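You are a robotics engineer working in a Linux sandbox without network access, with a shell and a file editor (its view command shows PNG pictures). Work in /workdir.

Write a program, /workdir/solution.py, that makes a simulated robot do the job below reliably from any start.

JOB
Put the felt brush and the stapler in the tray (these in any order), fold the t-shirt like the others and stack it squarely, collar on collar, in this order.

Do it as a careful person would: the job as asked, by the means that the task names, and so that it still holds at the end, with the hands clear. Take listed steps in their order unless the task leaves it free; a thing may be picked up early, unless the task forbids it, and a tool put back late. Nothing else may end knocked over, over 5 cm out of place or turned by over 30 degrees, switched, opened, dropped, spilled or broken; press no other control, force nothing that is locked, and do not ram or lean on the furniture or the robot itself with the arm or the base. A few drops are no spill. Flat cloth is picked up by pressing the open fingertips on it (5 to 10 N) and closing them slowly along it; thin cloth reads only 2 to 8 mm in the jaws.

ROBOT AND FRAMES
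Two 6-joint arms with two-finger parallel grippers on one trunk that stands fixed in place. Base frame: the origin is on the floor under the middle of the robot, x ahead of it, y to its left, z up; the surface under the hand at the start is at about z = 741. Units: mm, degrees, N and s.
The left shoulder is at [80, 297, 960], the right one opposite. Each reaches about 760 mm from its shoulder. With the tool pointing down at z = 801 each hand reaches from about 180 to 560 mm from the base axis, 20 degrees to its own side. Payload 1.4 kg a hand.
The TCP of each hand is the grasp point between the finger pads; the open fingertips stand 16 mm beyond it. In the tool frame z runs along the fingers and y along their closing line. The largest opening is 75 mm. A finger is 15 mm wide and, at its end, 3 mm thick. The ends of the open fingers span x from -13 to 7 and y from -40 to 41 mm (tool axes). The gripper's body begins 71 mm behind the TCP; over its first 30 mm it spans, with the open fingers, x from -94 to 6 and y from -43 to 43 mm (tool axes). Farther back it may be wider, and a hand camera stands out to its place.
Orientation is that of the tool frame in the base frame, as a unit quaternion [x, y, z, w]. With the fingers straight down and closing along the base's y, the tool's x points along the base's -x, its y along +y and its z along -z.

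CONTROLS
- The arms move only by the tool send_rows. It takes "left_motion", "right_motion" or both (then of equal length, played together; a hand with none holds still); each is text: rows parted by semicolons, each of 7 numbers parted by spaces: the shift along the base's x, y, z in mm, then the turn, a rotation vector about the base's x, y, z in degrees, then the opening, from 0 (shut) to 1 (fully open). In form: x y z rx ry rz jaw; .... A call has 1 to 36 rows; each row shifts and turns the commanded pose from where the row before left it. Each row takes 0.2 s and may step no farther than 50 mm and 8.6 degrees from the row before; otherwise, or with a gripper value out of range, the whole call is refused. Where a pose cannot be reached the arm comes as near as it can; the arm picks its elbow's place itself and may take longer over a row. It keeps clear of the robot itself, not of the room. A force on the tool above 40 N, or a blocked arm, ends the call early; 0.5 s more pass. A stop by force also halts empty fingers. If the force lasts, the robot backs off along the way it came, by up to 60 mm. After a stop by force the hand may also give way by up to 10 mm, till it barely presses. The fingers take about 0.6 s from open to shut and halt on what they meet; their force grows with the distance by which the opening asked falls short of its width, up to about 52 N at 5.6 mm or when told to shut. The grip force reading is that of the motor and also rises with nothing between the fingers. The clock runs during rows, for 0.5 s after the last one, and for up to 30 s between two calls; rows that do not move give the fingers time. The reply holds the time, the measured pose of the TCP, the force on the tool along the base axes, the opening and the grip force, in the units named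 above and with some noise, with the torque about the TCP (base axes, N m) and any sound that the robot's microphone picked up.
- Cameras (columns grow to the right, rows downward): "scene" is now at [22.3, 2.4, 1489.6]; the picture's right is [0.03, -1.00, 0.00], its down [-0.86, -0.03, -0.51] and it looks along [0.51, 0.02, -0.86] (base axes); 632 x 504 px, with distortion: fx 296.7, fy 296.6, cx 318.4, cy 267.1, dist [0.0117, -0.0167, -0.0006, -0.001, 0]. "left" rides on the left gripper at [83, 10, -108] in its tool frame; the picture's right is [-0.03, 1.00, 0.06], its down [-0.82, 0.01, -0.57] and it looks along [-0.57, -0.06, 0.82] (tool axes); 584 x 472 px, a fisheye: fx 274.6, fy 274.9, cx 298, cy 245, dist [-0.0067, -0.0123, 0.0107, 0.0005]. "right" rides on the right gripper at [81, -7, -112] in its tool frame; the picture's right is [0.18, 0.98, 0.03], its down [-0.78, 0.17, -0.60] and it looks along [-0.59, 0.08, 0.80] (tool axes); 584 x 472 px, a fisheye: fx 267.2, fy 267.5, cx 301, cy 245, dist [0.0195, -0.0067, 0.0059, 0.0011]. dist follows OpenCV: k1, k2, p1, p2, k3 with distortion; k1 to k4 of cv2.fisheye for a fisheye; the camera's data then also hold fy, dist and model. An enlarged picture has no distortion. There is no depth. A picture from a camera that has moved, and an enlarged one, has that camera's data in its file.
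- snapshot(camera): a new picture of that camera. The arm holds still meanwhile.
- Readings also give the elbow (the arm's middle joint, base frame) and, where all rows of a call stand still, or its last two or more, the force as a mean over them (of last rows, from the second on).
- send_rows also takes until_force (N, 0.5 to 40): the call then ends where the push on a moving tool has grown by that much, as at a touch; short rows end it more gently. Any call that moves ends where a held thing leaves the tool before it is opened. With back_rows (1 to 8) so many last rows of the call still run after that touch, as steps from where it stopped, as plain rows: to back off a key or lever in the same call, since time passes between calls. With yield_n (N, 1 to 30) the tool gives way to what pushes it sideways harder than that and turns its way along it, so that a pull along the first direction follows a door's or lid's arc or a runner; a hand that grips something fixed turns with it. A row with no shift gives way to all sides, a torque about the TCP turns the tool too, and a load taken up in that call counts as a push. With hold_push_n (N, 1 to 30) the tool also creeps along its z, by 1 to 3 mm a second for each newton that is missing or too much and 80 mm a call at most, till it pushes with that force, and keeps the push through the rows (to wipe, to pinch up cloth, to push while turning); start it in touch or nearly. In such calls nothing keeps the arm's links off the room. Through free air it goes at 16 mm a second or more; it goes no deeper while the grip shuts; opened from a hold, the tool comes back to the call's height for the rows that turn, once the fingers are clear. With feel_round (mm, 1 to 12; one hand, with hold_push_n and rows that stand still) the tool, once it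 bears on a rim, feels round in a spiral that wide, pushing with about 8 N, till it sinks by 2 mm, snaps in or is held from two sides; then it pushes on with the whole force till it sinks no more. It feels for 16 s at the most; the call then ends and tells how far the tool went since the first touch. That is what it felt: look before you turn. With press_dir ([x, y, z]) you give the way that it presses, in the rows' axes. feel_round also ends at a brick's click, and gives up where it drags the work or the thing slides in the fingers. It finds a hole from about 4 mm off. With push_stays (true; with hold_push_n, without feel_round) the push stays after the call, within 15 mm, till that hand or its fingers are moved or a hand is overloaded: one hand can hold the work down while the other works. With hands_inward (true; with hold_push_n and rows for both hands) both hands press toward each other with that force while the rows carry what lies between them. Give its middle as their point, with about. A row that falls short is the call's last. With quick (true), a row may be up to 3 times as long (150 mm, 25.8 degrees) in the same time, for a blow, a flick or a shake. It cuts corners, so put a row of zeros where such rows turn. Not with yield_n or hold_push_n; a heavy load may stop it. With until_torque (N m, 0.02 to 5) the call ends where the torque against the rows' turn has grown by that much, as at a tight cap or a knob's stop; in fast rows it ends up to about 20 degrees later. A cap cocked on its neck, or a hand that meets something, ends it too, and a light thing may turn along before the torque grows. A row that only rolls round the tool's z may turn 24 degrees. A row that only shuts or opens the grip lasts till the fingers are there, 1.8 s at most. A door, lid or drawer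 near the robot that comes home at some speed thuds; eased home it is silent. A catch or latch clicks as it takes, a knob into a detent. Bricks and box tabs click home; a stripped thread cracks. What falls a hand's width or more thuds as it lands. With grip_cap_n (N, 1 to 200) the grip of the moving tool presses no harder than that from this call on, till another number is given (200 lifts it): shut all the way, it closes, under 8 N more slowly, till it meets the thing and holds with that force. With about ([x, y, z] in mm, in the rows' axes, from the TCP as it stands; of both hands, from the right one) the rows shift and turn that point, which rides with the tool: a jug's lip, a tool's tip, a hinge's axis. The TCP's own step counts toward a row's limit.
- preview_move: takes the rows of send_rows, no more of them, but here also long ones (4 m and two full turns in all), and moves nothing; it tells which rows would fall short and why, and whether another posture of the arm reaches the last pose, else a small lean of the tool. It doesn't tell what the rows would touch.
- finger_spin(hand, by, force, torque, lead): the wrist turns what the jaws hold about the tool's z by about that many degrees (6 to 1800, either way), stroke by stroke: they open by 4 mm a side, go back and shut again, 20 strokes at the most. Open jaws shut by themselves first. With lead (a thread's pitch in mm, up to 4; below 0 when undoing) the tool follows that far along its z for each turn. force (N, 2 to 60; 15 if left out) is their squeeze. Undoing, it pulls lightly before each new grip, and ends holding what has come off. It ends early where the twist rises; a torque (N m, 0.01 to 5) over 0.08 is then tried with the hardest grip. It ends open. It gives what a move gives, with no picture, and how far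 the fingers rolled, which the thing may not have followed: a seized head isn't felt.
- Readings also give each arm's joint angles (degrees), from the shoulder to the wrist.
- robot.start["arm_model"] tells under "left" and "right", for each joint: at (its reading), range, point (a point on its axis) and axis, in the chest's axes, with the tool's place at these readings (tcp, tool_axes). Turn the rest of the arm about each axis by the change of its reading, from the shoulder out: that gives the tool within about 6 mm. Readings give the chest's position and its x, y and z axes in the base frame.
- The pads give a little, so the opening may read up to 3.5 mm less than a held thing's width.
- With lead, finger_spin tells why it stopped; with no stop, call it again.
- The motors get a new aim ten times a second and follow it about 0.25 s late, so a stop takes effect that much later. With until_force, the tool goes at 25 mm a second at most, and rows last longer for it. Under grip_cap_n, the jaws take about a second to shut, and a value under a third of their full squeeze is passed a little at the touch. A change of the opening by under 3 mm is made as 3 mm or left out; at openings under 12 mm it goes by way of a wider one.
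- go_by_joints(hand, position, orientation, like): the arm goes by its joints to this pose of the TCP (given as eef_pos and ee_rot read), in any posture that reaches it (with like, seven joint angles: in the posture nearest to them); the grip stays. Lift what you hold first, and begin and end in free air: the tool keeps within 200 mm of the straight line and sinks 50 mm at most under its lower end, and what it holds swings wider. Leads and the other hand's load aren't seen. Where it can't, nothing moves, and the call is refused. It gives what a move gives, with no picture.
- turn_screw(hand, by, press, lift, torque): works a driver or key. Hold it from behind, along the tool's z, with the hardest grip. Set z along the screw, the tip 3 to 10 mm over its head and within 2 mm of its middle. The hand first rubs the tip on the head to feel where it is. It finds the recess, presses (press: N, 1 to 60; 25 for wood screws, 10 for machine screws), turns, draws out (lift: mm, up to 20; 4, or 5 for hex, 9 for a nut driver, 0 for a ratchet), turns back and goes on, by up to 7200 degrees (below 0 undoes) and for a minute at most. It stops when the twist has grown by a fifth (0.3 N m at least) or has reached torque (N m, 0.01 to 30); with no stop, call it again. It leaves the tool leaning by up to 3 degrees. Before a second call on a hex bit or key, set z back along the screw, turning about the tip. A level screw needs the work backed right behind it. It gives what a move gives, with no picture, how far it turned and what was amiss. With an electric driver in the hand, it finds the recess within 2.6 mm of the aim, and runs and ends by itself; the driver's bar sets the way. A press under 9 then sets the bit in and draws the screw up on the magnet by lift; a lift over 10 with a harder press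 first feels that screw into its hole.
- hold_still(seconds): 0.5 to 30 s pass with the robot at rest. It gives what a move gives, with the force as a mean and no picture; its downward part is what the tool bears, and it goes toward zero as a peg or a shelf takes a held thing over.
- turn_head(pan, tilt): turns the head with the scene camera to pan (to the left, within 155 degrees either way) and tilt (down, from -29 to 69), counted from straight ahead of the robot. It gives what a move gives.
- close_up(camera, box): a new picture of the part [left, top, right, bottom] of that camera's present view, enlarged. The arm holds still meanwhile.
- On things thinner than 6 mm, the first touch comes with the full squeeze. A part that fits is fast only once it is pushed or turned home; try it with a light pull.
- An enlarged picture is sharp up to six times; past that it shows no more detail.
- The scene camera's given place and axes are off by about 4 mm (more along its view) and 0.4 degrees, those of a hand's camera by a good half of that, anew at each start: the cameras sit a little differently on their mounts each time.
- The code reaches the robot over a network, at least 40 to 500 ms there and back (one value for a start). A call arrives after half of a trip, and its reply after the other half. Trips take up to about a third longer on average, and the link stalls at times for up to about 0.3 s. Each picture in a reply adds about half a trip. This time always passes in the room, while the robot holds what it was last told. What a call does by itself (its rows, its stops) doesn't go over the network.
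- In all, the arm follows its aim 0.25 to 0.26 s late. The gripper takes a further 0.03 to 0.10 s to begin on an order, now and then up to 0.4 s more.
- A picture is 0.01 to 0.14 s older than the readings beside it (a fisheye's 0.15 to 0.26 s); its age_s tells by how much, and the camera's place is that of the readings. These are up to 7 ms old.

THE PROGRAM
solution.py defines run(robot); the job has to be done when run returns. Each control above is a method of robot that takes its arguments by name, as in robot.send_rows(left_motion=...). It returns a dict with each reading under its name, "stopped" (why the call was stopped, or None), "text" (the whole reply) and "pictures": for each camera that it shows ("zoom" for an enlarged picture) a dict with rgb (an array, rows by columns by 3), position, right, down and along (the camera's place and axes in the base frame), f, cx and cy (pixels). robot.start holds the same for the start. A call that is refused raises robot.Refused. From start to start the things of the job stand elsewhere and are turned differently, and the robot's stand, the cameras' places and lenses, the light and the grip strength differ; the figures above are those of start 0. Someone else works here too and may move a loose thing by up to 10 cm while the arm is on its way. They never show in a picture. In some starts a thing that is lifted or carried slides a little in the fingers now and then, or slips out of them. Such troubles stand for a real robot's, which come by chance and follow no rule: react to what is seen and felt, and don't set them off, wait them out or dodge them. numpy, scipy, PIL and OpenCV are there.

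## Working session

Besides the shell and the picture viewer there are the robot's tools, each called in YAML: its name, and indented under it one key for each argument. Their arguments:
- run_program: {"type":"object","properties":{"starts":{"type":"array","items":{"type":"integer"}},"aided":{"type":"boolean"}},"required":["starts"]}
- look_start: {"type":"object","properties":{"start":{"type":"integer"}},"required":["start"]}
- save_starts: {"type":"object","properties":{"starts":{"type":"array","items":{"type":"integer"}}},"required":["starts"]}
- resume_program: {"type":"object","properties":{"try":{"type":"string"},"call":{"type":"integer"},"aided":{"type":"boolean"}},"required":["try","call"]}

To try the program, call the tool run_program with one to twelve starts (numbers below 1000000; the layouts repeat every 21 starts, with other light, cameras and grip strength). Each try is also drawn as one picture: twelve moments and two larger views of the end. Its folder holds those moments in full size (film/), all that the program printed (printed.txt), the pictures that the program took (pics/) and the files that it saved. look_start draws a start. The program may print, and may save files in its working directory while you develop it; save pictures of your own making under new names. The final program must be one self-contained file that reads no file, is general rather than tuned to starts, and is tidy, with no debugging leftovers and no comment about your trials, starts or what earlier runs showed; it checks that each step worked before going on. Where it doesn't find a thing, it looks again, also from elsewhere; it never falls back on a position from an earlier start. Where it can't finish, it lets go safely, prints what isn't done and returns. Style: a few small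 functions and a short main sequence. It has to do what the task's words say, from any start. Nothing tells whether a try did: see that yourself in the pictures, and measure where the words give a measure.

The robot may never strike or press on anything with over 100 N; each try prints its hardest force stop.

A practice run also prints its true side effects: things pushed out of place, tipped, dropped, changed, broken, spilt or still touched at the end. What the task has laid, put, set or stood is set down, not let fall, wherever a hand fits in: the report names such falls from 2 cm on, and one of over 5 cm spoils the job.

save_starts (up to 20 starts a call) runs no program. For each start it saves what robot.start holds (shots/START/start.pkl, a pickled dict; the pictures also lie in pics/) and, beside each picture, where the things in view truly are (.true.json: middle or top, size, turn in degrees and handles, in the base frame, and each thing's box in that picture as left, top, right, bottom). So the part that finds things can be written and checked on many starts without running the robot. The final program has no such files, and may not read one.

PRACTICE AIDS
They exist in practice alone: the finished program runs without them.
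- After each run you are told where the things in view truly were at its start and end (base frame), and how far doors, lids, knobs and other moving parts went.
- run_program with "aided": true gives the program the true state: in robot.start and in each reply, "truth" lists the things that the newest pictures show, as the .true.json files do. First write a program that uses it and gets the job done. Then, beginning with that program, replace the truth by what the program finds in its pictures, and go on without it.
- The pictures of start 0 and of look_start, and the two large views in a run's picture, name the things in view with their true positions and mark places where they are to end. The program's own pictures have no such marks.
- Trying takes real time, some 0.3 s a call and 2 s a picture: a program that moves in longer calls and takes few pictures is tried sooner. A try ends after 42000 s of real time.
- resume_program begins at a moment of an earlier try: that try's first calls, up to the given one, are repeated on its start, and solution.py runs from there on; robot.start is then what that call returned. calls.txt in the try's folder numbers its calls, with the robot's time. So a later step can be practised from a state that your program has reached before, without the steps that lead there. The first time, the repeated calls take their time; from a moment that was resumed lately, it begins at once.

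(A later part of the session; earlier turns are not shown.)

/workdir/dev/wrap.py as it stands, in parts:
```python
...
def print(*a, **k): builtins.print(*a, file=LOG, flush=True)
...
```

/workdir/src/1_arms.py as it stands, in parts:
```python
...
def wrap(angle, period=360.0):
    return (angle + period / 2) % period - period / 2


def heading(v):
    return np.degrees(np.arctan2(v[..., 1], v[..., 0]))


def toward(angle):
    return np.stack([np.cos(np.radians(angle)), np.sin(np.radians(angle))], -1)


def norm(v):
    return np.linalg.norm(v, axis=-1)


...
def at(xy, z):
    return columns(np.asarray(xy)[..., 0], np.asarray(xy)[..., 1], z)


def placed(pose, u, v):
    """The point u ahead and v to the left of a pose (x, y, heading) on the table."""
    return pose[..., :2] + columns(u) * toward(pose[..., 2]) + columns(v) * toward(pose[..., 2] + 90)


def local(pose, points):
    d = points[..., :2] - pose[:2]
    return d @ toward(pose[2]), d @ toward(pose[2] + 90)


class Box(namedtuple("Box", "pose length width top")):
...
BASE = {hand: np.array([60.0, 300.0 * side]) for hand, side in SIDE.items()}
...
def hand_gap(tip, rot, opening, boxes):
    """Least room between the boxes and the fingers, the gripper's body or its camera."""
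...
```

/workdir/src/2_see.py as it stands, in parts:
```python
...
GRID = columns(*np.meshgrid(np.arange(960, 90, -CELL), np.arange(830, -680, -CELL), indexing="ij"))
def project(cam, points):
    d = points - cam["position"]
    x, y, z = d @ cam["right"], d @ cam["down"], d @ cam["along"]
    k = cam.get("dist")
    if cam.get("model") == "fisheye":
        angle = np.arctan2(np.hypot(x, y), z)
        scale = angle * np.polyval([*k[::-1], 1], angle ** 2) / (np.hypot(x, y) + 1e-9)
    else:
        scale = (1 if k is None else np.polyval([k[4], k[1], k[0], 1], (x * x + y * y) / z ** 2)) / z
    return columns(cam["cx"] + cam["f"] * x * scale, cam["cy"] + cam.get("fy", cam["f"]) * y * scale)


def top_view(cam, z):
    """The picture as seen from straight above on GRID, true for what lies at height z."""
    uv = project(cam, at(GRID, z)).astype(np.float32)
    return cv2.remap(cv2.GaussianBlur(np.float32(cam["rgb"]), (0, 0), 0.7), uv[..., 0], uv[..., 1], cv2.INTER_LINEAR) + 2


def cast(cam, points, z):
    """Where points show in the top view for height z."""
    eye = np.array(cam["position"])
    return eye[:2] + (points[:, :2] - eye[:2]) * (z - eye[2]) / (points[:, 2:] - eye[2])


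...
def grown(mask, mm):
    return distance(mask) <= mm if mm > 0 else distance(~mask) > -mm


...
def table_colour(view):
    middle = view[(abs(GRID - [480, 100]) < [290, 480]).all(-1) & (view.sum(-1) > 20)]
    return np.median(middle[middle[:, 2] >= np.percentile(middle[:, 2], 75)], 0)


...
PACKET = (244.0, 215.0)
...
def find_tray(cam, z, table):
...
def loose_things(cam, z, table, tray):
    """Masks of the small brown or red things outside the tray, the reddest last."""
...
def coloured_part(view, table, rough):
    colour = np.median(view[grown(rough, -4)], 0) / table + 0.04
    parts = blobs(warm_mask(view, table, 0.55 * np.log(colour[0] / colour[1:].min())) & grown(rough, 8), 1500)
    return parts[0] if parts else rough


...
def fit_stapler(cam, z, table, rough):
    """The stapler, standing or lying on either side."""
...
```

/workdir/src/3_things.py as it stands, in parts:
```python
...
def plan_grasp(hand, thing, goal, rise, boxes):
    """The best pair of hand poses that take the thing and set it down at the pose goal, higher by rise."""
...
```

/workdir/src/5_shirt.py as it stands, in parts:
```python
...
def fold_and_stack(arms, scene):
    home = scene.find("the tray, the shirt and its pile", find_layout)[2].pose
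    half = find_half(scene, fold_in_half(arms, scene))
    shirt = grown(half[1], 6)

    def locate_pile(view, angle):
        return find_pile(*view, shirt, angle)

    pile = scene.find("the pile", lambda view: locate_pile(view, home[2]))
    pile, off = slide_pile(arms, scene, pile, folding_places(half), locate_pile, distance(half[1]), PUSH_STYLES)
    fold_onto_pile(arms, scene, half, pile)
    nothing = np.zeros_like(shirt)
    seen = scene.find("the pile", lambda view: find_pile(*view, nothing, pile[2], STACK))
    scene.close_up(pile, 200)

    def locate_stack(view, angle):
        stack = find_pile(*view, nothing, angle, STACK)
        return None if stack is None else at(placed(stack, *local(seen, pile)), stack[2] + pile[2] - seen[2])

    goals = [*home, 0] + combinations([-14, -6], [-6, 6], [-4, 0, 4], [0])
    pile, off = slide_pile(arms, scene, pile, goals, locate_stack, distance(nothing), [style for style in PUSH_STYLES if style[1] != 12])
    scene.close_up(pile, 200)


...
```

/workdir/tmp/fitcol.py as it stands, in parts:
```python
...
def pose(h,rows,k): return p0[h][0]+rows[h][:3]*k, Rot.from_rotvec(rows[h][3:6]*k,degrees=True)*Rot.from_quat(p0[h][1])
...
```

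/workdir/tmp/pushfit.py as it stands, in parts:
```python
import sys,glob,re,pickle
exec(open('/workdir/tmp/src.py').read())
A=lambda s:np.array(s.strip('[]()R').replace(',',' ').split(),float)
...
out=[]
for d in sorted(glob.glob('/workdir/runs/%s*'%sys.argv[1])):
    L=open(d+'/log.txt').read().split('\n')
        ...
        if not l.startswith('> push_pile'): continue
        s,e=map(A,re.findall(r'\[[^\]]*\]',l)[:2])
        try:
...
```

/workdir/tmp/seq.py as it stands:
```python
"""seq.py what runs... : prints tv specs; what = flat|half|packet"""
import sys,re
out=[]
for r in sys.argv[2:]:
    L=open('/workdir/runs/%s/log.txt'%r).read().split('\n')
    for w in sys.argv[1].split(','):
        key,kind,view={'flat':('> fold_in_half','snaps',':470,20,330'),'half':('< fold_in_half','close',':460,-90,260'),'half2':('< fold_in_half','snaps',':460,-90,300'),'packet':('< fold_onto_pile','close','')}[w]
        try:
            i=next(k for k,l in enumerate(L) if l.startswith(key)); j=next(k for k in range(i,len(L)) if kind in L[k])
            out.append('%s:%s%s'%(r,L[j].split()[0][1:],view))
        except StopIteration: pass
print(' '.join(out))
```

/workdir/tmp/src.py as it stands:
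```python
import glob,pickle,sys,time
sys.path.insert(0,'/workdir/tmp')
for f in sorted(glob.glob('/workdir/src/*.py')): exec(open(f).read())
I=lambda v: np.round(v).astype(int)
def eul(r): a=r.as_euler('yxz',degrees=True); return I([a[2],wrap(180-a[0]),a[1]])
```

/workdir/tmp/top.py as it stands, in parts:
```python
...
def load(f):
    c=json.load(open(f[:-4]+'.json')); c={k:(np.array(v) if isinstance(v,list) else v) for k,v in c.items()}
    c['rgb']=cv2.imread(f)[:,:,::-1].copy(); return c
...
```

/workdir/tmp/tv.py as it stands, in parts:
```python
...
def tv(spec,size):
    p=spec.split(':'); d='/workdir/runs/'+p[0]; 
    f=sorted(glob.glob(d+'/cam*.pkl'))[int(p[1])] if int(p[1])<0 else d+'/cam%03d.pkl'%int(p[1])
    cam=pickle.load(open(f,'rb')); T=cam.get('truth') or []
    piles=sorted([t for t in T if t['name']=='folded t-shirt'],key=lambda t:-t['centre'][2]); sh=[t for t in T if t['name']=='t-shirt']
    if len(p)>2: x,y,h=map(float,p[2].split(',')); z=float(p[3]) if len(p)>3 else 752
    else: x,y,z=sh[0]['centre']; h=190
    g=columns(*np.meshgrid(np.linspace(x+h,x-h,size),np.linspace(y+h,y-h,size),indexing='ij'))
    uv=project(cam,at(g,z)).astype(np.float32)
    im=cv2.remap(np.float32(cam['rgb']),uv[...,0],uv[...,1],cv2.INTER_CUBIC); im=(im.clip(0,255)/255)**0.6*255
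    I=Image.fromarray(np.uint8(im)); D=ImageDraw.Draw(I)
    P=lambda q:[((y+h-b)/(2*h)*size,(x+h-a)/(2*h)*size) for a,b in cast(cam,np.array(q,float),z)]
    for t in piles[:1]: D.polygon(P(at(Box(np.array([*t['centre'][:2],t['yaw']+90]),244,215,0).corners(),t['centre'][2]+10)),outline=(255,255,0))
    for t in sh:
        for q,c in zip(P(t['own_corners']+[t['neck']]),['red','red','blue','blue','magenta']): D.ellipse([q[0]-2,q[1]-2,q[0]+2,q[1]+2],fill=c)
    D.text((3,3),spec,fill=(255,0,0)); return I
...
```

View /workdir/tmp/a.png

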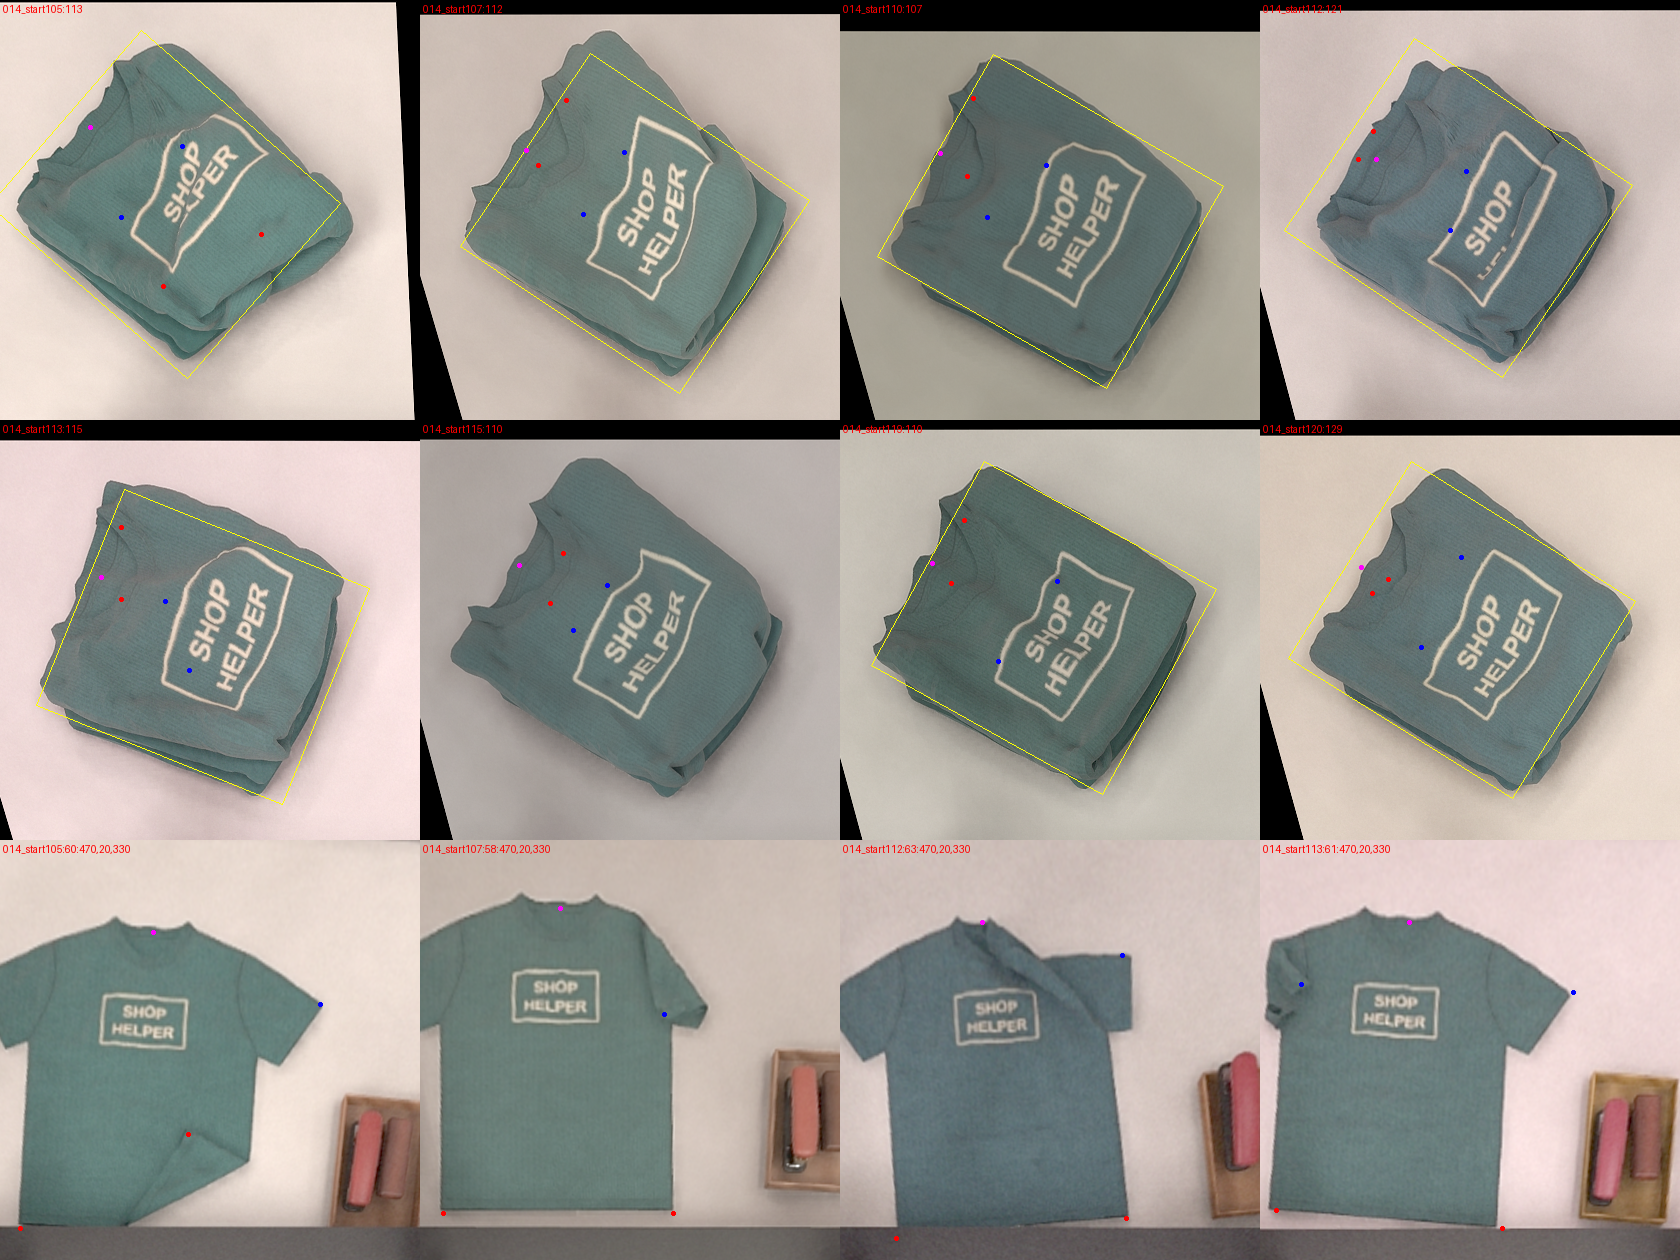

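```bash
cd /workdir && cat > tmp/hang.py <<'E'
import pickle,sys,numpy as np
from PIL import Image,ImageDraw
ims=[]
for s in sys.argv[1:]:
    L=open('runs/%s/log.txt'%s).read().split('\n'); i=next(k for k,l in enumerate(L) if 'HANG' in l); n=int(L[i+3].split()[0][1:])
    c=pickle.load(open('runs/%s/cam%03d.pkl'%(s,n),'rb'))
    im=Image.fromarray(np.uint8((np.array(c['rgb'])/255)**0.55*255)).crop((0,50,360,350)).resize((540,450),Image.BICUBIC); ImageDraw.Draw(im).text((3,3),s,fill='red'); ims.append(im)
W=Image.new('RGB',(540*3,450*((len(ims)+2)//3)))
for k,i in enumerate(ims): W.paste(i,(540*(k%3),450*(k//3)))
W.save('tmp/a.png')
E
python3 tmp/hang.py 014_start{105,107,120}; for s in 105 107 110 112 113 115 119 120 122 123 125; do echo $s $(sed -n '/> fold_onto/,/< pinch/p' runs/014_start$s/log.txt | grep -E " n1 " | sed 's/.*send_//'); done
```

```text
105 | l n1 [438 38.1 753] R(59,-14,-3) F[-3 1 10] w3.6 | r n1 [352 -85.4 754] R(59,30,-1) F[-2 -2 10] w4.8 , the hardest at 40 N
107 | l n1 [406 26.7 752] R(58,-14,-1) F[-2 2 9] w4.5 | r n1 [328 -99.4 760] R(58,29,-1) F[-1 -1 10] w5.1
110 | l n1 [413 24.5 742] R(58,-14,-1) F[-2 2 8] w6.3 | r n1 [330 -104 749] R(58,30,-1) F[-3 -2 11] w3.0
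112 | l n1 [412 -5.0 752] R(59,-14,-3) F[-1 1 7] w3.2 | r n1 [338 -116 753] R(60,30,-1) F[-3 -2 8] w4.2 | l n1 [402 7.2 766] R(59,-12,1) F[-4 3 0] w44.0 | l n1 [417 -7.7 751] R(60,-14,-4) F[-1 2 10] w6.8
113 | l n1 [405 39.5 735] R(60,-14,-1) F[-2 3 10] w5.2 | r n1 [334 -85.3 747] R(60,30,-0) F[-2 -2 10] w4.4
115 | l n1 [411 5.0 745] R(60,-14,-1) F[-2 2 10] w6.3 | r n1 [331 -134 744] R(60,30,-1) F[-4 -1 11] w4.6
119 | l n1 [431 2.4 743] R(57,-14,-2) F[-3 2 10] w6.5 | r n1 [348 -122 741] R(57,30,-1) F[-2 -2 10] w6.1
120 | l n1 [428 4.5 743] R(60,-14,-2) F[-3 3 9] w6.8 | r n1 [345 -132 746] R(59,30,-1) F[-2 -1 10] w4.2 , the hardest at 40 N
122 | l n1 [411 1.7 737] R(58,-15,-1) F[-4 2 9] w5.7 | r n1 [325 -127 744] R(58,29,-0) F[-3 0 10] w3.1
123 | l n1 [414 4.0 751] R(60,-14,-1) F[-2 3 10] w6.3 | r n1 [343 -121 756] R(60,30,-2) F[-2 -2 10] w5.3
125 | l n1 [403 -1.3 747] R(62,-14,-1) F[-3 3 10] w6.5 | r n1 [333 -129 745] R(62,30,-1) F[-2 -2 10] w3.9
```

View /workdir/tmp/a.png

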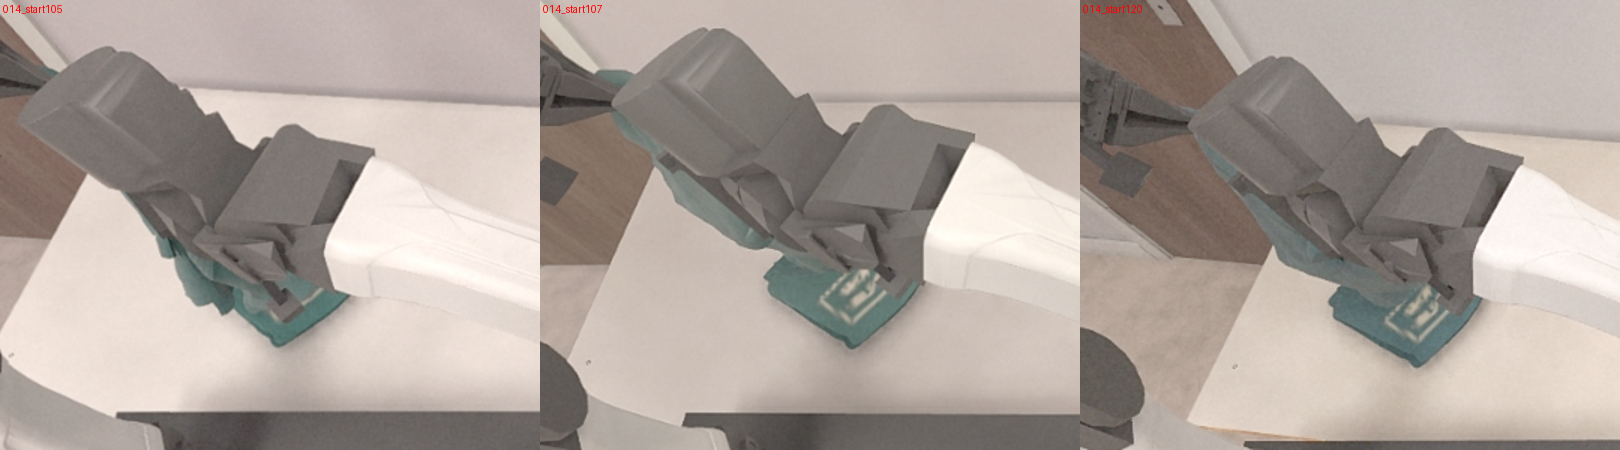

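```bash
cd /workdir && cat > tmp/hangfit.py <<'E'
import sys,glob,re,pickle
exec(open('/workdir/tmp/src.py').read())
A=lambda s:np.array(s.strip('[]()R').replace(',',' ').split(),float)
for d in sorted(glob.glob('/workdir/runs/%s*'%sys.argv[1])):
    L=open(d+'/log.txt').read().split('\n')
    H=[k for k,l in enumerate(L) if 'HANG' in l]
    if not H: continue
    i=H[0]; tips=lambda l:[A(x) for x in re.findall(r'n\d+ (\[[^\]]*\])',l)]
    hl,hr=tips(L[i-1]); j=next(k for k in range(i,0,-1) if L[k].count(' n1 ')==2); pl,pr=tips(L[j])
    n=next(int(L[k].split()[0][1:]) for k in range(i,0,-1) if 'snaps' in L[k])
    s=[t for t in pickle.load(open(d+'/cam%03d.pkl'%n,'rb'))['truth'] if t['name']=='t-shirt'][0]
    flat=np.array(s['own_corners'][1:3]); hang=np.mean([eval(L[k][8:]) for k in H[:3]],0)
    f0=at((pl+pr)/2,heading(pl-pr)); f1=at((hl+hr)/2,heading(hl-hr))
    u0,v0=local(f0,flat); u1,v1=local(f1,hang)
    chest=A(re.search(r'\[[^\]]*\]',next(l for l in L if l.startswith('= find_half'))).group(0))
    pile=A(re.findall(r'\[[^\]]*\]',next(l for l in L if l.startswith('> fold_onto')))[-1])
    o=''
    try:
        k=next(k for k,l in enumerate(L) if l.startswith('< fold_onto')); n=int(L[k+1].split()[0][1:])
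        s=[t for t in pickle.load(open(d+'/cam%03d.pkl'%n,'rb'))['truth'] if t['name']=='t-shirt'][0]
        el,er=tips(next(L[q] for q in range(k,0,-1) if L[q].count(' n1 ')==2)); f2=at((el+er)/2,heading(el-er))
        u2,v2=local(f2,np.array(s['own_corners'][1:3])); o='end du %s  endline-pile %.1f corners %s'%(np.round(u2-u0),f2[2]-pile[2],np.round(np.array(local(pile,np.array(s['corners']))).T).astype(int).tolist())
    except StopIteration: pass
    print(d[-3:],'span %.0f/%.0f'%(norm((pl-pr)[:2]),norm((hl-hr)[:2])),'pinchline-chest %.1f'%(f0[2]-chest[2]),'dz %.0f'%(hl[2]-hr[2]),'v0',np.round(v0),'depth',np.round((hl[2]+hr[2])/2-hang[:,2]),'hang du',np.round(u1-u0),o)
E
python3 tmp/hangfit.py 014
```

```text
105 span 150/165 pinchline-chest -3.3 dz 5 v0 [-200. -246.] depth [355. 363.] hang du [-126.   31.] end du [-135.   25.]  endline-pile 1.2 corners [[-115, 66], [-152, -99], [94, -111], [76, 98]]
107 span 148/161 pinchline-chest 0.3 dz 3 v0 [-244. -287.] depth [216. 331.] hang du [32. 90.] end du [ 6. 72.]  endline-pile -0.7 corners [[-122, 84], [-69, -90], [133, -99], [108, 102]]
110 span 153/169 pinchline-chest -0.6 dz 0 v0 [-243. -327.] depth [214. 339.] hang du [25. 35.] end du [ 2. 23.]  endline-pile -0.2 corners [[-126, 73], [-105, -85], [131, -101], [97, 103]]
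112 span 133/153 pinchline-chest -3.2 dz 1 v0 [-270. -283.] depth [259. 334.] hang du [ 2. 11.] end du [-2.  5.]  endline-pile -1.5 corners [[-123, 91], [-119, -68], [99, -92], [90, 93]]
113 span 144/159 pinchline-chest 0.3 dz 1 v0 [-203. -254.] depth [218. 353.] hang du [70. 57.] end du [47. 31.]  endline-pile -0.2 corners [[-127, 66], [-117, -93], [120, -102], [90, 104]]
115 span 160/172 pinchline-chest 0.4 dz 2 v0 [-248. -277.] depth [226. 339.] hang du [ 3. 74.] end du [-3. 61.]  endline-pile -0.5 corners [[-124, 88], [-99, -82], [117, -109], [111, 114]]
119 span 150/168 pinchline-chest -0.5 dz 3 v0 [-246. -261.] depth [241. 344.] hang du [ 6. 29.] end du [-1. 22.]  endline-pile 0.1 corners [[-120, 95], [-123, -89], [111, -99], [91, 100]]
120 span 160/175 pinchline-chest -0.6 dz 6 v0 [-256. -290.] depth [250. 340.] hang du [12. 41.] end du [-12.  32.]  endline-pile 1.0 corners [[-127, 88], [-131, -76], [99, -111], [105, 103]]
122 span 155/171 pinchline-chest -1.8 dz 2 v0 [-258. -280.] depth [234. 343.] hang du [-18.  55.] 
123 span 144/163 pinchline-chest 0.5 dz -1 v0 [-256. -270.] depth [254. 354.] hang du [37. 61.] end du [20. 61.]  endline-pile 0.2 corners [[-121, 78], [-115, -93], [123, -93], [94, 108]]
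125 span 146/149 pinchline-chest 0.1 dz 6 v0 [-250. -270.] depth [213. 335.] hang du [22. 67.] 
```

```bash
cd /workdir && for s in 107 112 113 122 115 119 120; do echo $s; sed -n '/> fold_in_half/,/< fold_in_half/p' runs/014_start$s/log.txt | grep -E "\| l .*\| r " | grep -v " n3 " | tail -4 | grep -v " n2 " | sed 's/.*send_//' | cut -c1-230; done; python3 tmp/tv.py tmp/a.png 3 520 $(python3 tmp/seq.py half 014_start{107,112,113})
```

```text
107
 | l n1 [461 294 749] R(-90,-1,0) F[-3  0  9] w3.4 | r n1 [471 -14.9 752] R(-65,-1,3) F[ 0 -1  8] w3.2 
 | l n35 [265 -81.0 772] R(-29,-4,4) F[-4  8  1] w3.2 | r n35 [541 -229 770] R(-28,3,2) F[-2  1  0] w3.0 
 | l n1 [266 -82.6 772] R(-29,-5,4) F[-1  1  0] w21.1 | r n1 [541 -229 770] R(-28,3,2) F[-1  0 -1] w21.0 
112
 | l n1 [431 262 749] R(-85,-0,3) F[-1  0  8] w1.2 | r n1 [451 -48.8 748] R(-68,-1,1) F[-1 -1  7] w3.4 
 | l n35 [265 -108 767] R(-28,-4,3) F[-5 10  0] w3.8 | r n35 [544 -254 771] R(-28,2,2) F[-7 -1  0] w3.2 
 | l n1 [265 -109 768] R(-28,-4,3) F[0 2 0] w20.8 | r n1 [542 -254 767] R(-28,1,2) F[2 1 0] w21.2 
113
 | l n36 [299 -0.4 794] R(-28,-0,0) F[-4  4  0] w3.3 | r n36 [576 -149 795] R(-27,11,10) F[-11  -2  -1] w1.9 
 | l n4 [264 -65.5 756] R(-28,-5,3) F[-2  6  0] w3.3 | r n4 [540 -217 754] R(-28,3,2) F[-9 -1  1] w1.9 
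 | l n1 [264 -66.3 753] R(-28,-5,4) F[0 0 0] w21.5 | r n1 [540 -217 755] R(-28,3,2) F[-1  0  0] w21.1 
122
 | l n36 [273 -100 766] R(-28,1,-0) F[-4  8  1] w3.6 | r n36 [549 -246 767] R(-27,4,3) F[ 1  1 -1] w3.4 
 | l n1 [265 -116 759] R(-28,-3,2) F[-4  9  0] w3.6 | r n1 [542 -263 761] R(-28,2,2) F[-11   0   0] w3.4 
 | l n1 [264 -116 759] R(-28,-3,2) F[0 1 0] w20.6 | r n1 [543 -263 762] R(-28,2,2) F[1 1 0] w21.3 
115
 | l n36 [298 -51.5 807] R(-28,1,-0) F[-4  6  1] w2.0 | r n36 [577 -195 807] R(-27,10,9) F[9 2 0] w3.3 
 | l n4 [265 -116 764] R(-28,-3,2) F[-4  9  0] w2.0 | r n4 [544 -261 765] R(-28,2,2) F[2 1 0] w3.3 
 | l n1 [265 -118 765] R(-28,-3,2) F[1 2 0] w20.8 | r n1 [543 -263 764] R(-28,2,2) F[-2  0  0] w21.4 
119
 | l n36 [299 -51.0 797] R(-28,0,-0) F[-4  7  0] w3.6 | r n36 [578 -196 799] R(-27,10,8) F[7 1 0] w3.1 
 | l n4 [264 -117 758] R(-28,-3,3) F[-4 10  1] w3.6 | r n4 [545 -260 759] R(-28,2,2) F[-11  -1   0] w3.1 
 | l n1 [265 -117 757] R(-28,-3,3) F[ 1 -2  0] w20.6 | r n1 [545 -262 759] R(-28,2,2) F[-2  0  0] w21.0 
120
 | l n36 [299 -49.6 799] R(-28,0,0) F[ 2 -2  1] w2.8 | r n36 [579 -196 800] R(-27,10,8) F[1 0 1] w3.4 
 | l n4 [267 -116 759] R(-28,-3,3) F[-6 11  1] w2.8 | r n4 [544 -263 759] R(-28,2,2) F[-7  0  0] w3.4 
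 | l n1 [265 -116 756] R(-28,-4,3) F[ 0 -1  0] w20.8 | r n1 [542 -265 758] R(-28,2,1) F[-3  0  0] w21.4 
```

View /workdir/tmp/a.png

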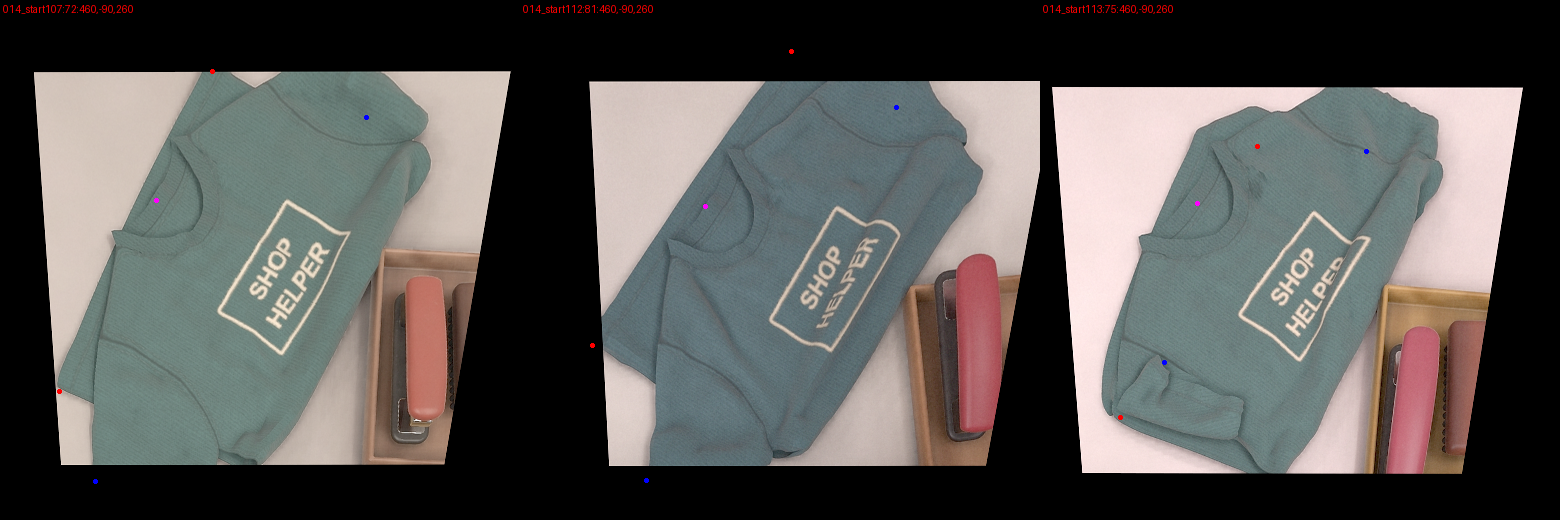

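```bash
cd /workdir && for s in 108 112; do echo == $s; sed -n '/> put_in_tray (the stapler/,/< put_in_tray/p' runs/014_start$s/log.txt | grep -v -E "\[1[67][0-9] -?5[56][0-9] |find_tray|> carry|< carry|File|\^\^" | sed 's/ t[-0-9.]* r[0-9]* / /; s/cpu.*//' | cut -c1-190 | head -44; done
```

```text
== 108
> put_in_tray (the stapler, ([423 476 -7.3], 244.0, 215.0, 793.1))
  #32 snaps scene
  #33 close scene
= fit_stapler ([709 402 113], 135.5, 38, 802.1) 
= plan_grasp None 
= plan_grasp None 
= plan_grasp None 
= plan_grasp None 
= plan_grasp None 
= plan_grasp (left, ([720 392 782], R(-59,55,24)), ([401 -42.0 784], R(-0,55,0))) 
  #34 send_ | l n27 [691 420 830] R(-59,55,24) F[-4 -2  0] w74.8 
> still_there (left, ([709 402 113], 135.5, 38, 802.1))
  #35 snaps left
< still_there False 
  #37 snaps scene
  #38 close scene
= fit_stapler ([709 402 113], 135.5, 38, 802.1) 
= plan_grasp None 
= plan_grasp None 
= plan_grasp None 
= plan_grasp None 
= plan_grasp None 
= plan_grasp (left, ([720 392 782], R(-59,55,24)), ([397 -60.0 784], R(-0,55,0))) 
  #39 send_ | l n27 [692 419 832] R(-59,54,24) F[1 0 2] w74.8 
  #40 send_ | l n5 [720 389 783] R(-59,55,24) F[-5 -2  0] w74.8 
  #41 send_ | l n2 [724 390 788] R(-59,56,26) F[-1  0  1] w0.0 
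  #42 send_ | l n2 [721 389 780] R(-59,55,24) F[2 1 0] w47.6 
  #43 send_ | l n3 [721 390 856] R(-59,55,24) F[-4  0  0] w47.6 
  #45 snaps scene [T staple [739 427 766] y-61 TILT91]
  #46 close scene
= fit_stapler ([746 421 123], 129.7, 38, 802.1) 
= plan_grasp None 
= plan_grasp None 
= plan_grasp None 
= plan_grasp None 
= plan_grasp None 
= plan_grasp (left, ([751 419 788], R(-41,55,24)), ([393 100 791], R(-0,55,0))) 
  #47 send_ | l n25 [714 434 839] R(-41,54,24) F[-5 -1  1] w74.8 
> still_there (left, ([746 421 123], 129.7, 38, 802.1))
  #48 snaps left
< still_there False 
  #50 snaps scene
  #51 close scene
= fit_stapler ([746 421 123], 130.0, 38, 802.1) 
== 112
> put_in_tray (the stapler, ([325 519 8.7], 244.0, 215.0, 788.3))
  #33 snaps scene
  #34 close scene
= fit_stapler ([529 526 73.4], 151.4, 38, 797.3) 
= plan_grasp None 
= plan_grasp None 
= plan_grasp None 
= plan_grasp None 
= plan_grasp None 
= plan_grasp (left, ([531 531 769], R(73,15,0)), ([379 -14.0 772], R(-0,15,0))) 
  #35 send_ | l n13 [534 519 839] R(73,15,-1) F[7 4 2] w75.0 
> still_there (left, ([529 526 73.4], 151.4, 38, 797.3))
  #36 snaps left
< still_there True 
  #37 send_ | l n6 [531 531 770] R(73,15,-0) F[-1  0  1] w75.0 
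  #38 send_ | l n2 [532 530 770] R(73,15,-0) F[3 1 2] w36.2 
  #39 send_ | l n3 [526 527 794] R(73,14,1) F[-7 -3 -3] w36.2 
  #40 send_ | l n24 [378 -7.9 819] R(-0,15,-0) F[-5  5 -3] w36.2 
  #41 send_ | l n5 [379 -13.0 773] R(0,15,0) F[-3  5 -1] w36.2 
  #42 send_ | l n2 [379 -13.4 774] R(0,15,0) F[-1  1 -2] w48.2 
  #43 send_ | l n3 [382 -15.3 851] R(0,16,-0) F[ 4 -5  0] w48.2 
  #45 snaps scene [T staple [392 5.0 766] y178] [T t-shir [445 109 750] y90 top803]
  #46 close scene
= fit_stapler ([336 4.9 180], 333.6, 38, 797.3) 
= plan_grasp (right, ([336 4.9 768], R(0,0,0)), ([313 -272 773], R(6,0,0))) 
  #47 send_ | r n20 [338 1.5 840] R(1,-0,0) F[-5 -4 -1] w74.8 
> still_there (right, ([336 4.9 180], 333.6, 38, 797.3))
  #48 snaps right
< still_there False 
  #50 snaps scene
  #51 close scene
= fit_stapler ([336 7.3 179], 333.9, 38, 797.3) 
= plan_grasp (right, ([336 7.3 768], R(-1,0,0)), ([298 -271 773], R(5,0,0))) 
  #52 send_ | r n20 [336 7.5 837] R(-1,-0,0) F[-1 -1  1] w74.8 
  #53 send_ | r n5 [337 6.1 771] R(-1,0,0) F[1 1 1] w74.8 
  #54 send_ | r n2 [337 6.6 770] R(-1,0,0) F[-1  0  2] w36.0 
  #55 send_ | r n3 [332 2.5 800] R(-1,-1,-1) F[ 3  2 -4] w36.0 
  #56 send_ | r n12 [298 -269 817] R(5,-0,1) F[ 4  1 -4] w36.0 
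  #57 send_ | r n5 [295 -270 783] R(5,-0,0) F[-3  0  4] w36.2 
  #58 send_ | r n2 [298 -269 781] R(5,0,0) F[-2  0  0] w48.0 
  #59 send_ | r n3 [299 -269 852] R(5,1,0) F[ 1  0 -2] w48.0 
  #61 snaps scene [T staple [351 -262 781] y-172 TILT10] [T t-shir [445 108 750] y90 top802]
< put_in_tray None 
```

```bash
cd /workdir && cat > tmp/stap.py <<'E'
import sys,glob,re,pickle
exec(open('/workdir/tmp/src.py').read())
from PIL import Image, ImageDraw
def cases(pats):
    for pat in pats:
      for d in sorted(glob.glob('/workdir/runs/%s*'%pat)):
        L=open(d+'/log.txt').read().split('\n')
        for i,l in enumerate(L):
            if l.startswith('= fit_stapler'):
                try:
                    wide,zoom=[pickle.load(open(d+'/cam%03d.pkl'%int(L[k].split()[0][1:]),'rb')) for k in (next(k for k in range(i,0,-1) if 'snaps' in L[k]),i-1)]
                except Exception: continue
                z=float(re.search(r', ([\d.]+)\)',next(L[k] for k in range(i,0,-1) if 'find_tray' in L[k])).group(1))-30
                t=[t for t in (zoom.get('truth') or wide.get('truth') or []) if t['name']=='stapler']
                if t: yield d[14:]+':'+L[i-1].split()[0][1:],wide,zoom,z,t[0]
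if __name__=='__main__':
  for name,wide,zoom,z,t in cases(sys.argv[1:]):
    table=table_colour(top_view(wide,z)); tray=find_tray(wide,z,table); rough=loose_things(wide,z,table,tray)[-1]
    b=fit_stapler(zoom,z,table,rough); p=np.array([*t['centre'][:2],wrap(t['yaw'],180)]); u,v=local(p,b.pose)
    print(name,np.round(p),'tilt',t.get('tilt'),'size',t.get('size'),'| du %.0f dv %.0f da %.0f len %.0f w %d'%(u,v,wrap(b.pose[2]-p[2],180),b.length,b.width))
E
python3 tmp/stap.py 014; python3 - <<'E'
import pickle,numpy as np
from PIL import Image
ims=[Image.fromarray(np.uint8((np.array(pickle.load(open('/workdir/runs/%s.pkl'%s,'rb'))['rgb'])/255)**0.6*255)) for s in ('014_start108/cam033','014_start108/cam035','014_start112/cam046')]
W=Image.new('RGB',(1650,450))
for k,i in enumerate(ims): i.thumbnail((550,450)); W.paste(i,(550*k,0))
W.save('/workdir/tmp/a.png')
E
```

```text
014_start105:35 [596. 554.  29.] tilt 0 size [144.0, 36.0, 31.0] | du -1 dv -0 da -0 len 130 w 38
014_start105:47 [364. -87.  -2.] tilt 0 size [144.0, 36.0, 31.0] | du 11 dv 3 da -2 len 154 w 38
014_start107:33 [674. 476.   3.] tilt 0 size [150.0, 38.0, 32.0] | du 19 dv 5 da -1 len 148 w 38
014_start107:45 [ 377. -114.    1.] tilt 0 size [150.0, 38.0, 32.0] | du 12 dv 1 da 1 len 147 w 38
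014_start108:33 [709. 410. -69.] tilt 0 size [142.0, 36.0, 30.0] | du 9 dv -4 da 2 len 136 w 38
014_start108:38 [709. 410. -69.] tilt 0 size [142.0, 36.0, 30.0] | du 9 dv -4 da 2 len 136 w 38
014_start108:46 [739. 427. -61.] tilt 91 size [142.0, 36.0, 30.0] | du 10 dv 3 da 4 len 130 w 38
014_start108:51 [739. 427. -61.] tilt 91 size [142.0, 36.0, 30.0] | du 10 dv 3 da 4 len 130 w 38
014_start108:59 [743. 430. -64.] tilt 91 size [142.0, 36.0, 30.0] | du -2 dv 5 da -13 len 137 w 38
014_start110:35 [663. 438.  57.] tilt 0 size [160.0, 41.0, 34.0] | du -7 dv 8 da 1 len 152 w 38
014_start110:47 [387.  18.  -1.] tilt 0 size [160.0, 41.0, 34.0] | du 9 dv 1 da 1 len 170 w 38
014_start112:34 [529. 527.  73.] tilt 0 size [159.0, 40.0, 34.0] | du -6 dv -7 da -0 len 151 w 38
014_start112:46 [392.   5.  -2.] tilt 0 size [159.0, 40.0, 34.0] | du -55 dv -7 da 2 len 336 w 38
014_start112:51 [392.   5.  -2.] tilt 0 size [159.0, 40.0, 34.0] | du -55 dv -8 da 2 len 336 w 38
014_start113:36 [680. 580.  52.] tilt 0 size [154.0, 39.0, 33.0] | du 10 dv 7 da 1 len 146 w 38
014_start113:48 [341.  47.   2.] tilt 0 size [154.0, 39.0, 33.0] | du 13 dv 11 da 1 len 162 w 38
014_start115:35 [739. 298.  26.] tilt 0 size [152.0, 39.0, 32.0] | du -11 dv 4 da -0 len 139 w 38
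014_start115:47 [421.  70.   0.] tilt 0 size [152.0, 39.0, 32.0] | du 9 dv 4 da 0 len 159 w 38
014_start119:37 [782. 330.  18.] tilt 0 size [158.0, 40.0, 34.0] | du -2 dv 9 da -1 len 156 w 38
014_start119:49 [368.  62.   1.] tilt 0 size [158.0, 40.0, 34.0] | du 13 dv 6 da 1 len 170 w 38
014_start120:37 [616. 319.   3.] tilt 0 size [149.0, 38.0, 32.0] | du -15 dv -7 da -2 len 145 w 38
014_start120:48 [601. 237.   9.] tilt 2 size [149.0, 38.0, 32.0] | du -13 dv -5 da -3 len 144 w 38
014_start120:60 [ 397. -117.   -8.] tilt 0 size [149.0, 38.0, 32.0] | du 12 dv -7 da -0 len 157 w 38
014_start122:36 [639. 417.  -8.] tilt 0 size [146.0, 37.0, 31.0] | du -10 dv -6 da -1 len 134 w 38
014_start122:48 [379.  -9.   2.] tilt 0 size [146.0, 37.0, 31.0] | du 9 dv -2 da -0 len 153 w 38
014_start123:34 [681. 455.  68.] tilt 0 size [147.0, 37.0, 31.0] | du -12 dv 6 da 2 len 134 w 38
014_start123:46 [413. -17.   1.] tilt 0 size [147.0, 37.0, 31.0] | du 6 dv 1 da -0 len 153 w 38
014_start125:35 [532. 402.  77.] tilt 0 size [151.0, 38.0, 32.0] | du -0 dv -1 da 1 len 143 w 38
014_start125:47 [378.  43.   3.] tilt 0 size [151.0, 38.0, 32.0] | du 10 dv 2 da 1 len 165 w 38
```

View /workdir/tmp/a.png

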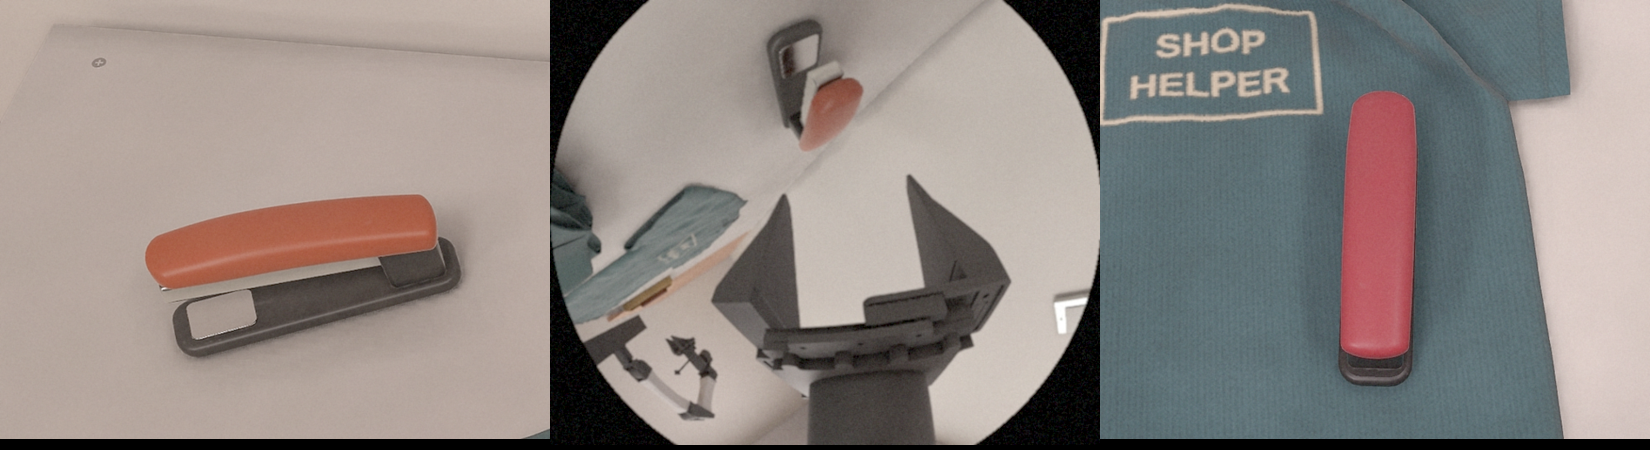

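```bash
cd /workdir && cat > tmp/t_grasp.py <<'E'
import sys,glob,json
exec(open('/workdir/tmp/src.py').read())
for s in range(21):
    T=json.load(open(glob.glob('/workdir/shots/%d/pics/*scene.true.json'%s)[0])); T=T['things'] if isinstance(T,dict) else T
    t=[t for t in T if t['name']=='stapler'][0]; p=np.array([*t['centre'][:2],t['yaw']]); z=741
    pl=[t for t in T if t['name']=='folded t-shirt'][0]
    boxes=[Box(np.zeros(3),4000,4000,z),Box(np.array([*pl['centre'][:2],pl['yaw']+90]),*PACKET,z+45)]
    d=p[:2]-BASE['left']; o='%2d %s r %.0f rel %.0f'%(s,np.round(p),norm(d),wrap(p[2]-heading(d),180))
    r=plan_grasp('left',Box(p,150,38,z+54),np.array([380,0,0.]),3,boxes)
    if r:
        a=r[1][1].as_euler('yxz',degrees=True); o+=' | u %.0f h %.0f skew %.0f lean %.0f roll %.0f play %.0f'%(local(p,r[1][0])[0],r[1][0][2]-z,wrap(a[2]-p[2],180),wrap(180-a[0]),a[1],hand_gap(r[1][0],r[1][1],75,[Box(p,150,38,z+54)]))
    print(o)
E
python3 tmp/t_grasp.py; sed -n '/> put_in_tray (the stapler/,/< put_in_tray/p' runs/014_start120/log.txt | grep -v -E "\[1[67][0-9] -?5[56][0-9] |find_tray|> carry|< carry|File|None" | sed 's/ t[-0-9.]* r[0-9]* / /; s/cpu.*//' | cut -c1-150 | sed -n 4,14p
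```

```text
 0 [ 596.  554. -151.] r 593 rel 4 | u -9 h 27 skew 0 lean 30 roll 0 play 18
 1 [725. 380. -60.] r 670 rel -67 | u 13 h 33 skew 16 lean 55 roll 16 play 8
 2 [674. 476.   3.] r 639 rel -13 | u 12 h 29 skew -0 lean 40 roll 0 play 18
 3 [709. 410. -69.] r 658 rel -79 | u 10 h 30 skew 16 lean 40 roll 24 play 5
 4 [ 701.  285. -154.] r 641 rel 27 | u -13 h 30 skew 0 lean 45 roll 0 play 18
 5 [ 663.  438. -123.] r 619 rel 44 | u -13 h 30 skew 0 lean 45 roll 0 play 18
 6 [679. 411. 176.] r 629 rel -14 | u 3 h 28 skew -0 lean 35 roll 0 play 18
 7 [ 529.  526. -107.] r 521 rel 47 | u -5 h 26 skew 0 lean 15 roll 0 play 18
 8 [ 679.  580. -128.] r 679 rel 28 | u -10 h 36 skew 0 lean 55 roll 0 play 17
 9 [675. 454. 138.] r 634 rel -56 | u -15 h 33 skew 8 lean 55 roll 0 play 12
10 [ 739.  298. -154.] r 679 rel 26 | u -15 h 33 skew 0 lean 55 roll 0 play 14
11 [ 730.  327. -168.] r 671 rel 10 | u -14 h 31 skew 0 lean 50 roll 0 play 18
12 [668. 548. -70.] r 657 rel 88 | u -6 h 35 skew -24 lean 45 roll -24 play 5
13 [ 687.  368. -141.] r 631 rel 33 | u -13 h 30 skew 0 lean 45 roll 0 play 18
= fit_stapler ([604 318 0.8], 145.4, 38, 789.7) 
= plan_grasp (left, ([610 318 762], R(1,20,0)), ([388 -74.0 765], R(-0,20,0))) 
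  #38 send_ | l n14 [596 318 831] R(1,20,-0) F[2 0 2] w74.6 
> still_there (left, ([604 318 0.8], 145.4, 38, 789.7))
  #39 snaps left
< still_there True 
  #40 send_ | l n6 [609 318 762] R(1,20,0) F[-1  0  0] w74.6 
  #41 send_ | l n2 [610 318 762] R(1,20,0) F[-3  0 -1] w34.7 
  #42 send_ | l n3 [603 318 785] R(1,18,0) F[-4  0 -4] w34.7 
  #43 send_ | l n19 [583 167 817] R(1,22,-0) F[0 1 1] w0.0 stopped in row 8 (left hand): the held thing left the tool; the commanded pose is now the m
  #44 send_ | l n2 [583 167 817] R(1,22,-0) F[1 0 0] w47.5 Traceback (most recent call last):
  File "/workdir/tmp/t_grasp.py", line 6, in <module>
    pl=[t for t in T if t['name']=='folded t-shirt'][0]
       ~~~~~~~~~~~~~~~~~~~~~~~~~~~~~~~~~~~~~~~~~~~~~^^^
IndexError: list index out of range
```

```bash
cd /workdir && cat > tmp/stapfit.py <<'E'
exec(open('/workdir/tmp/stap.py').read().replace("__name__=='__main__'","0"))
import os
ways=toward(np.arange(0,360,10)).T
if not os.path.exists('tmp/stapdata.pkl'):
    D=[]
    for name,wide,zoom,z,t in cases(['009','010','011','014']):
        if t.get('tilt',0)>4: continue
        table=table_colour(top_view(wide,z)); tray=find_tray(wide,z,table); rough=loose_things(wide,z,table,tray)[-1]
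        view=top_view(zoom,z); arm=coloured_part(view,table,rough)
        r=cv2.GaussianBlur(view,(0,0),0.7)/table; u,v=local(np.array([*t['centre'][:2],t['yaw']]),GRID)
        base=(abs(u)<66)&(abs(v)<14)&~grown(arm,4)&(r.max(-1)<0.36)
        ring=grown(arm,60)&~grown(arm,50)
        f=lambda m:np.round([np.median(r[m].max(-1)),np.median(np.log(r[m][:,1]/r[m][:,0]))],2) if m.any() else None
        if len(D)%5==0: print(name,f(base),f(ring))
        D.append((name,{'position':zoom['position']},z,np.array([*t['centre'][:2],t['yaw']]),t['size'][0]/150,(GRID[arm]@ways).max(0),4*(t['centre'][0]<480)))
    pickle.dump(D,open('tmp/stapdata.pkl','wb'))
D=pickle.load(open('tmp/stapdata.pkl','rb'))
def solid(x): p=x.reshape(-1,3); return np.vstack([p,p*[1,-1,1]])
x0=np.array([(-66,10,28),(-62,10,40),(-45,16,28),(-10,15,48),(40,15,52),(55,16,36),(73,9,38),(70,9,50)],float).ravel()
def res(x,D=D):
    p=solid(x); return np.hstack([(cast(c,at(placed(pose,p[:,0]*s,p[:,1]*s),z+dz+p[:,2]*s),z)@ways).max(0)-seen for n,c,z,pose,s,seen,dz in D]+[0.15*(x-x0)])
f=optimize.least_squares(res,x0,loss='soft_l1',f_scale=2); print(len(D),np.round(f.x).reshape(-1,3).astype(int).tolist(),np.std(res(f.x)))
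E
python3 tmp/stapfit.py
```

```text
009_start0:35 [ 0.19 -0.04] [ 0.96 -0.01]
009_start3:37 [ 0.2  -0.09] [ 0.93 -0.  ]
010_start10:35 [ 0.17 -0.06] [ 0.95 -0.  ]
010_start12:35 [ 0.21 -0.05] [0.88 0.  ]
010_start19:34 [ 0.19 -0.07] [ 0.82 -0.01]
010_start4:48 [0.27 0.02] [0.53 0.36]
010_start7:34 [ 0.21 -0.09] [ 0.93 -0.01]
011_start10:47 [0.17 0.04] [0.42 0.34]
011_start17:36 [0.18 0.01] [ 0.92 -0.01]
011_start20:34 [ 0.22 -0.08] [ 0.93 -0.01]
011_start5:74 [ 0.17 -0.04] [0.47 0.34]
014_start105:35 [ 0.16 -0.03] [ 0.95 -0.01]
014_start108:38 [ 0.25 -0.03] [ 0.96 -0.01]
014_start112:51 [ 0.17 -0.04] [0.44 0.39]
014_start119:37 [ 0.19 -0.05] [ 0.92 -0.  ]
014_start122:36 [ 0.18 -0.08] [ 0.89 -0.  ]
014_start125:47 [0.18 0.01] [0.47 0.39]
81 [[-66, -6, 48], [-67, 6, 55], [-62, 16, 48], [0, 17, 47], [42, 9, 48], [63, 16, 28], [72, 8, 34], [64, 2, 50]] 6.7377867033716665
```

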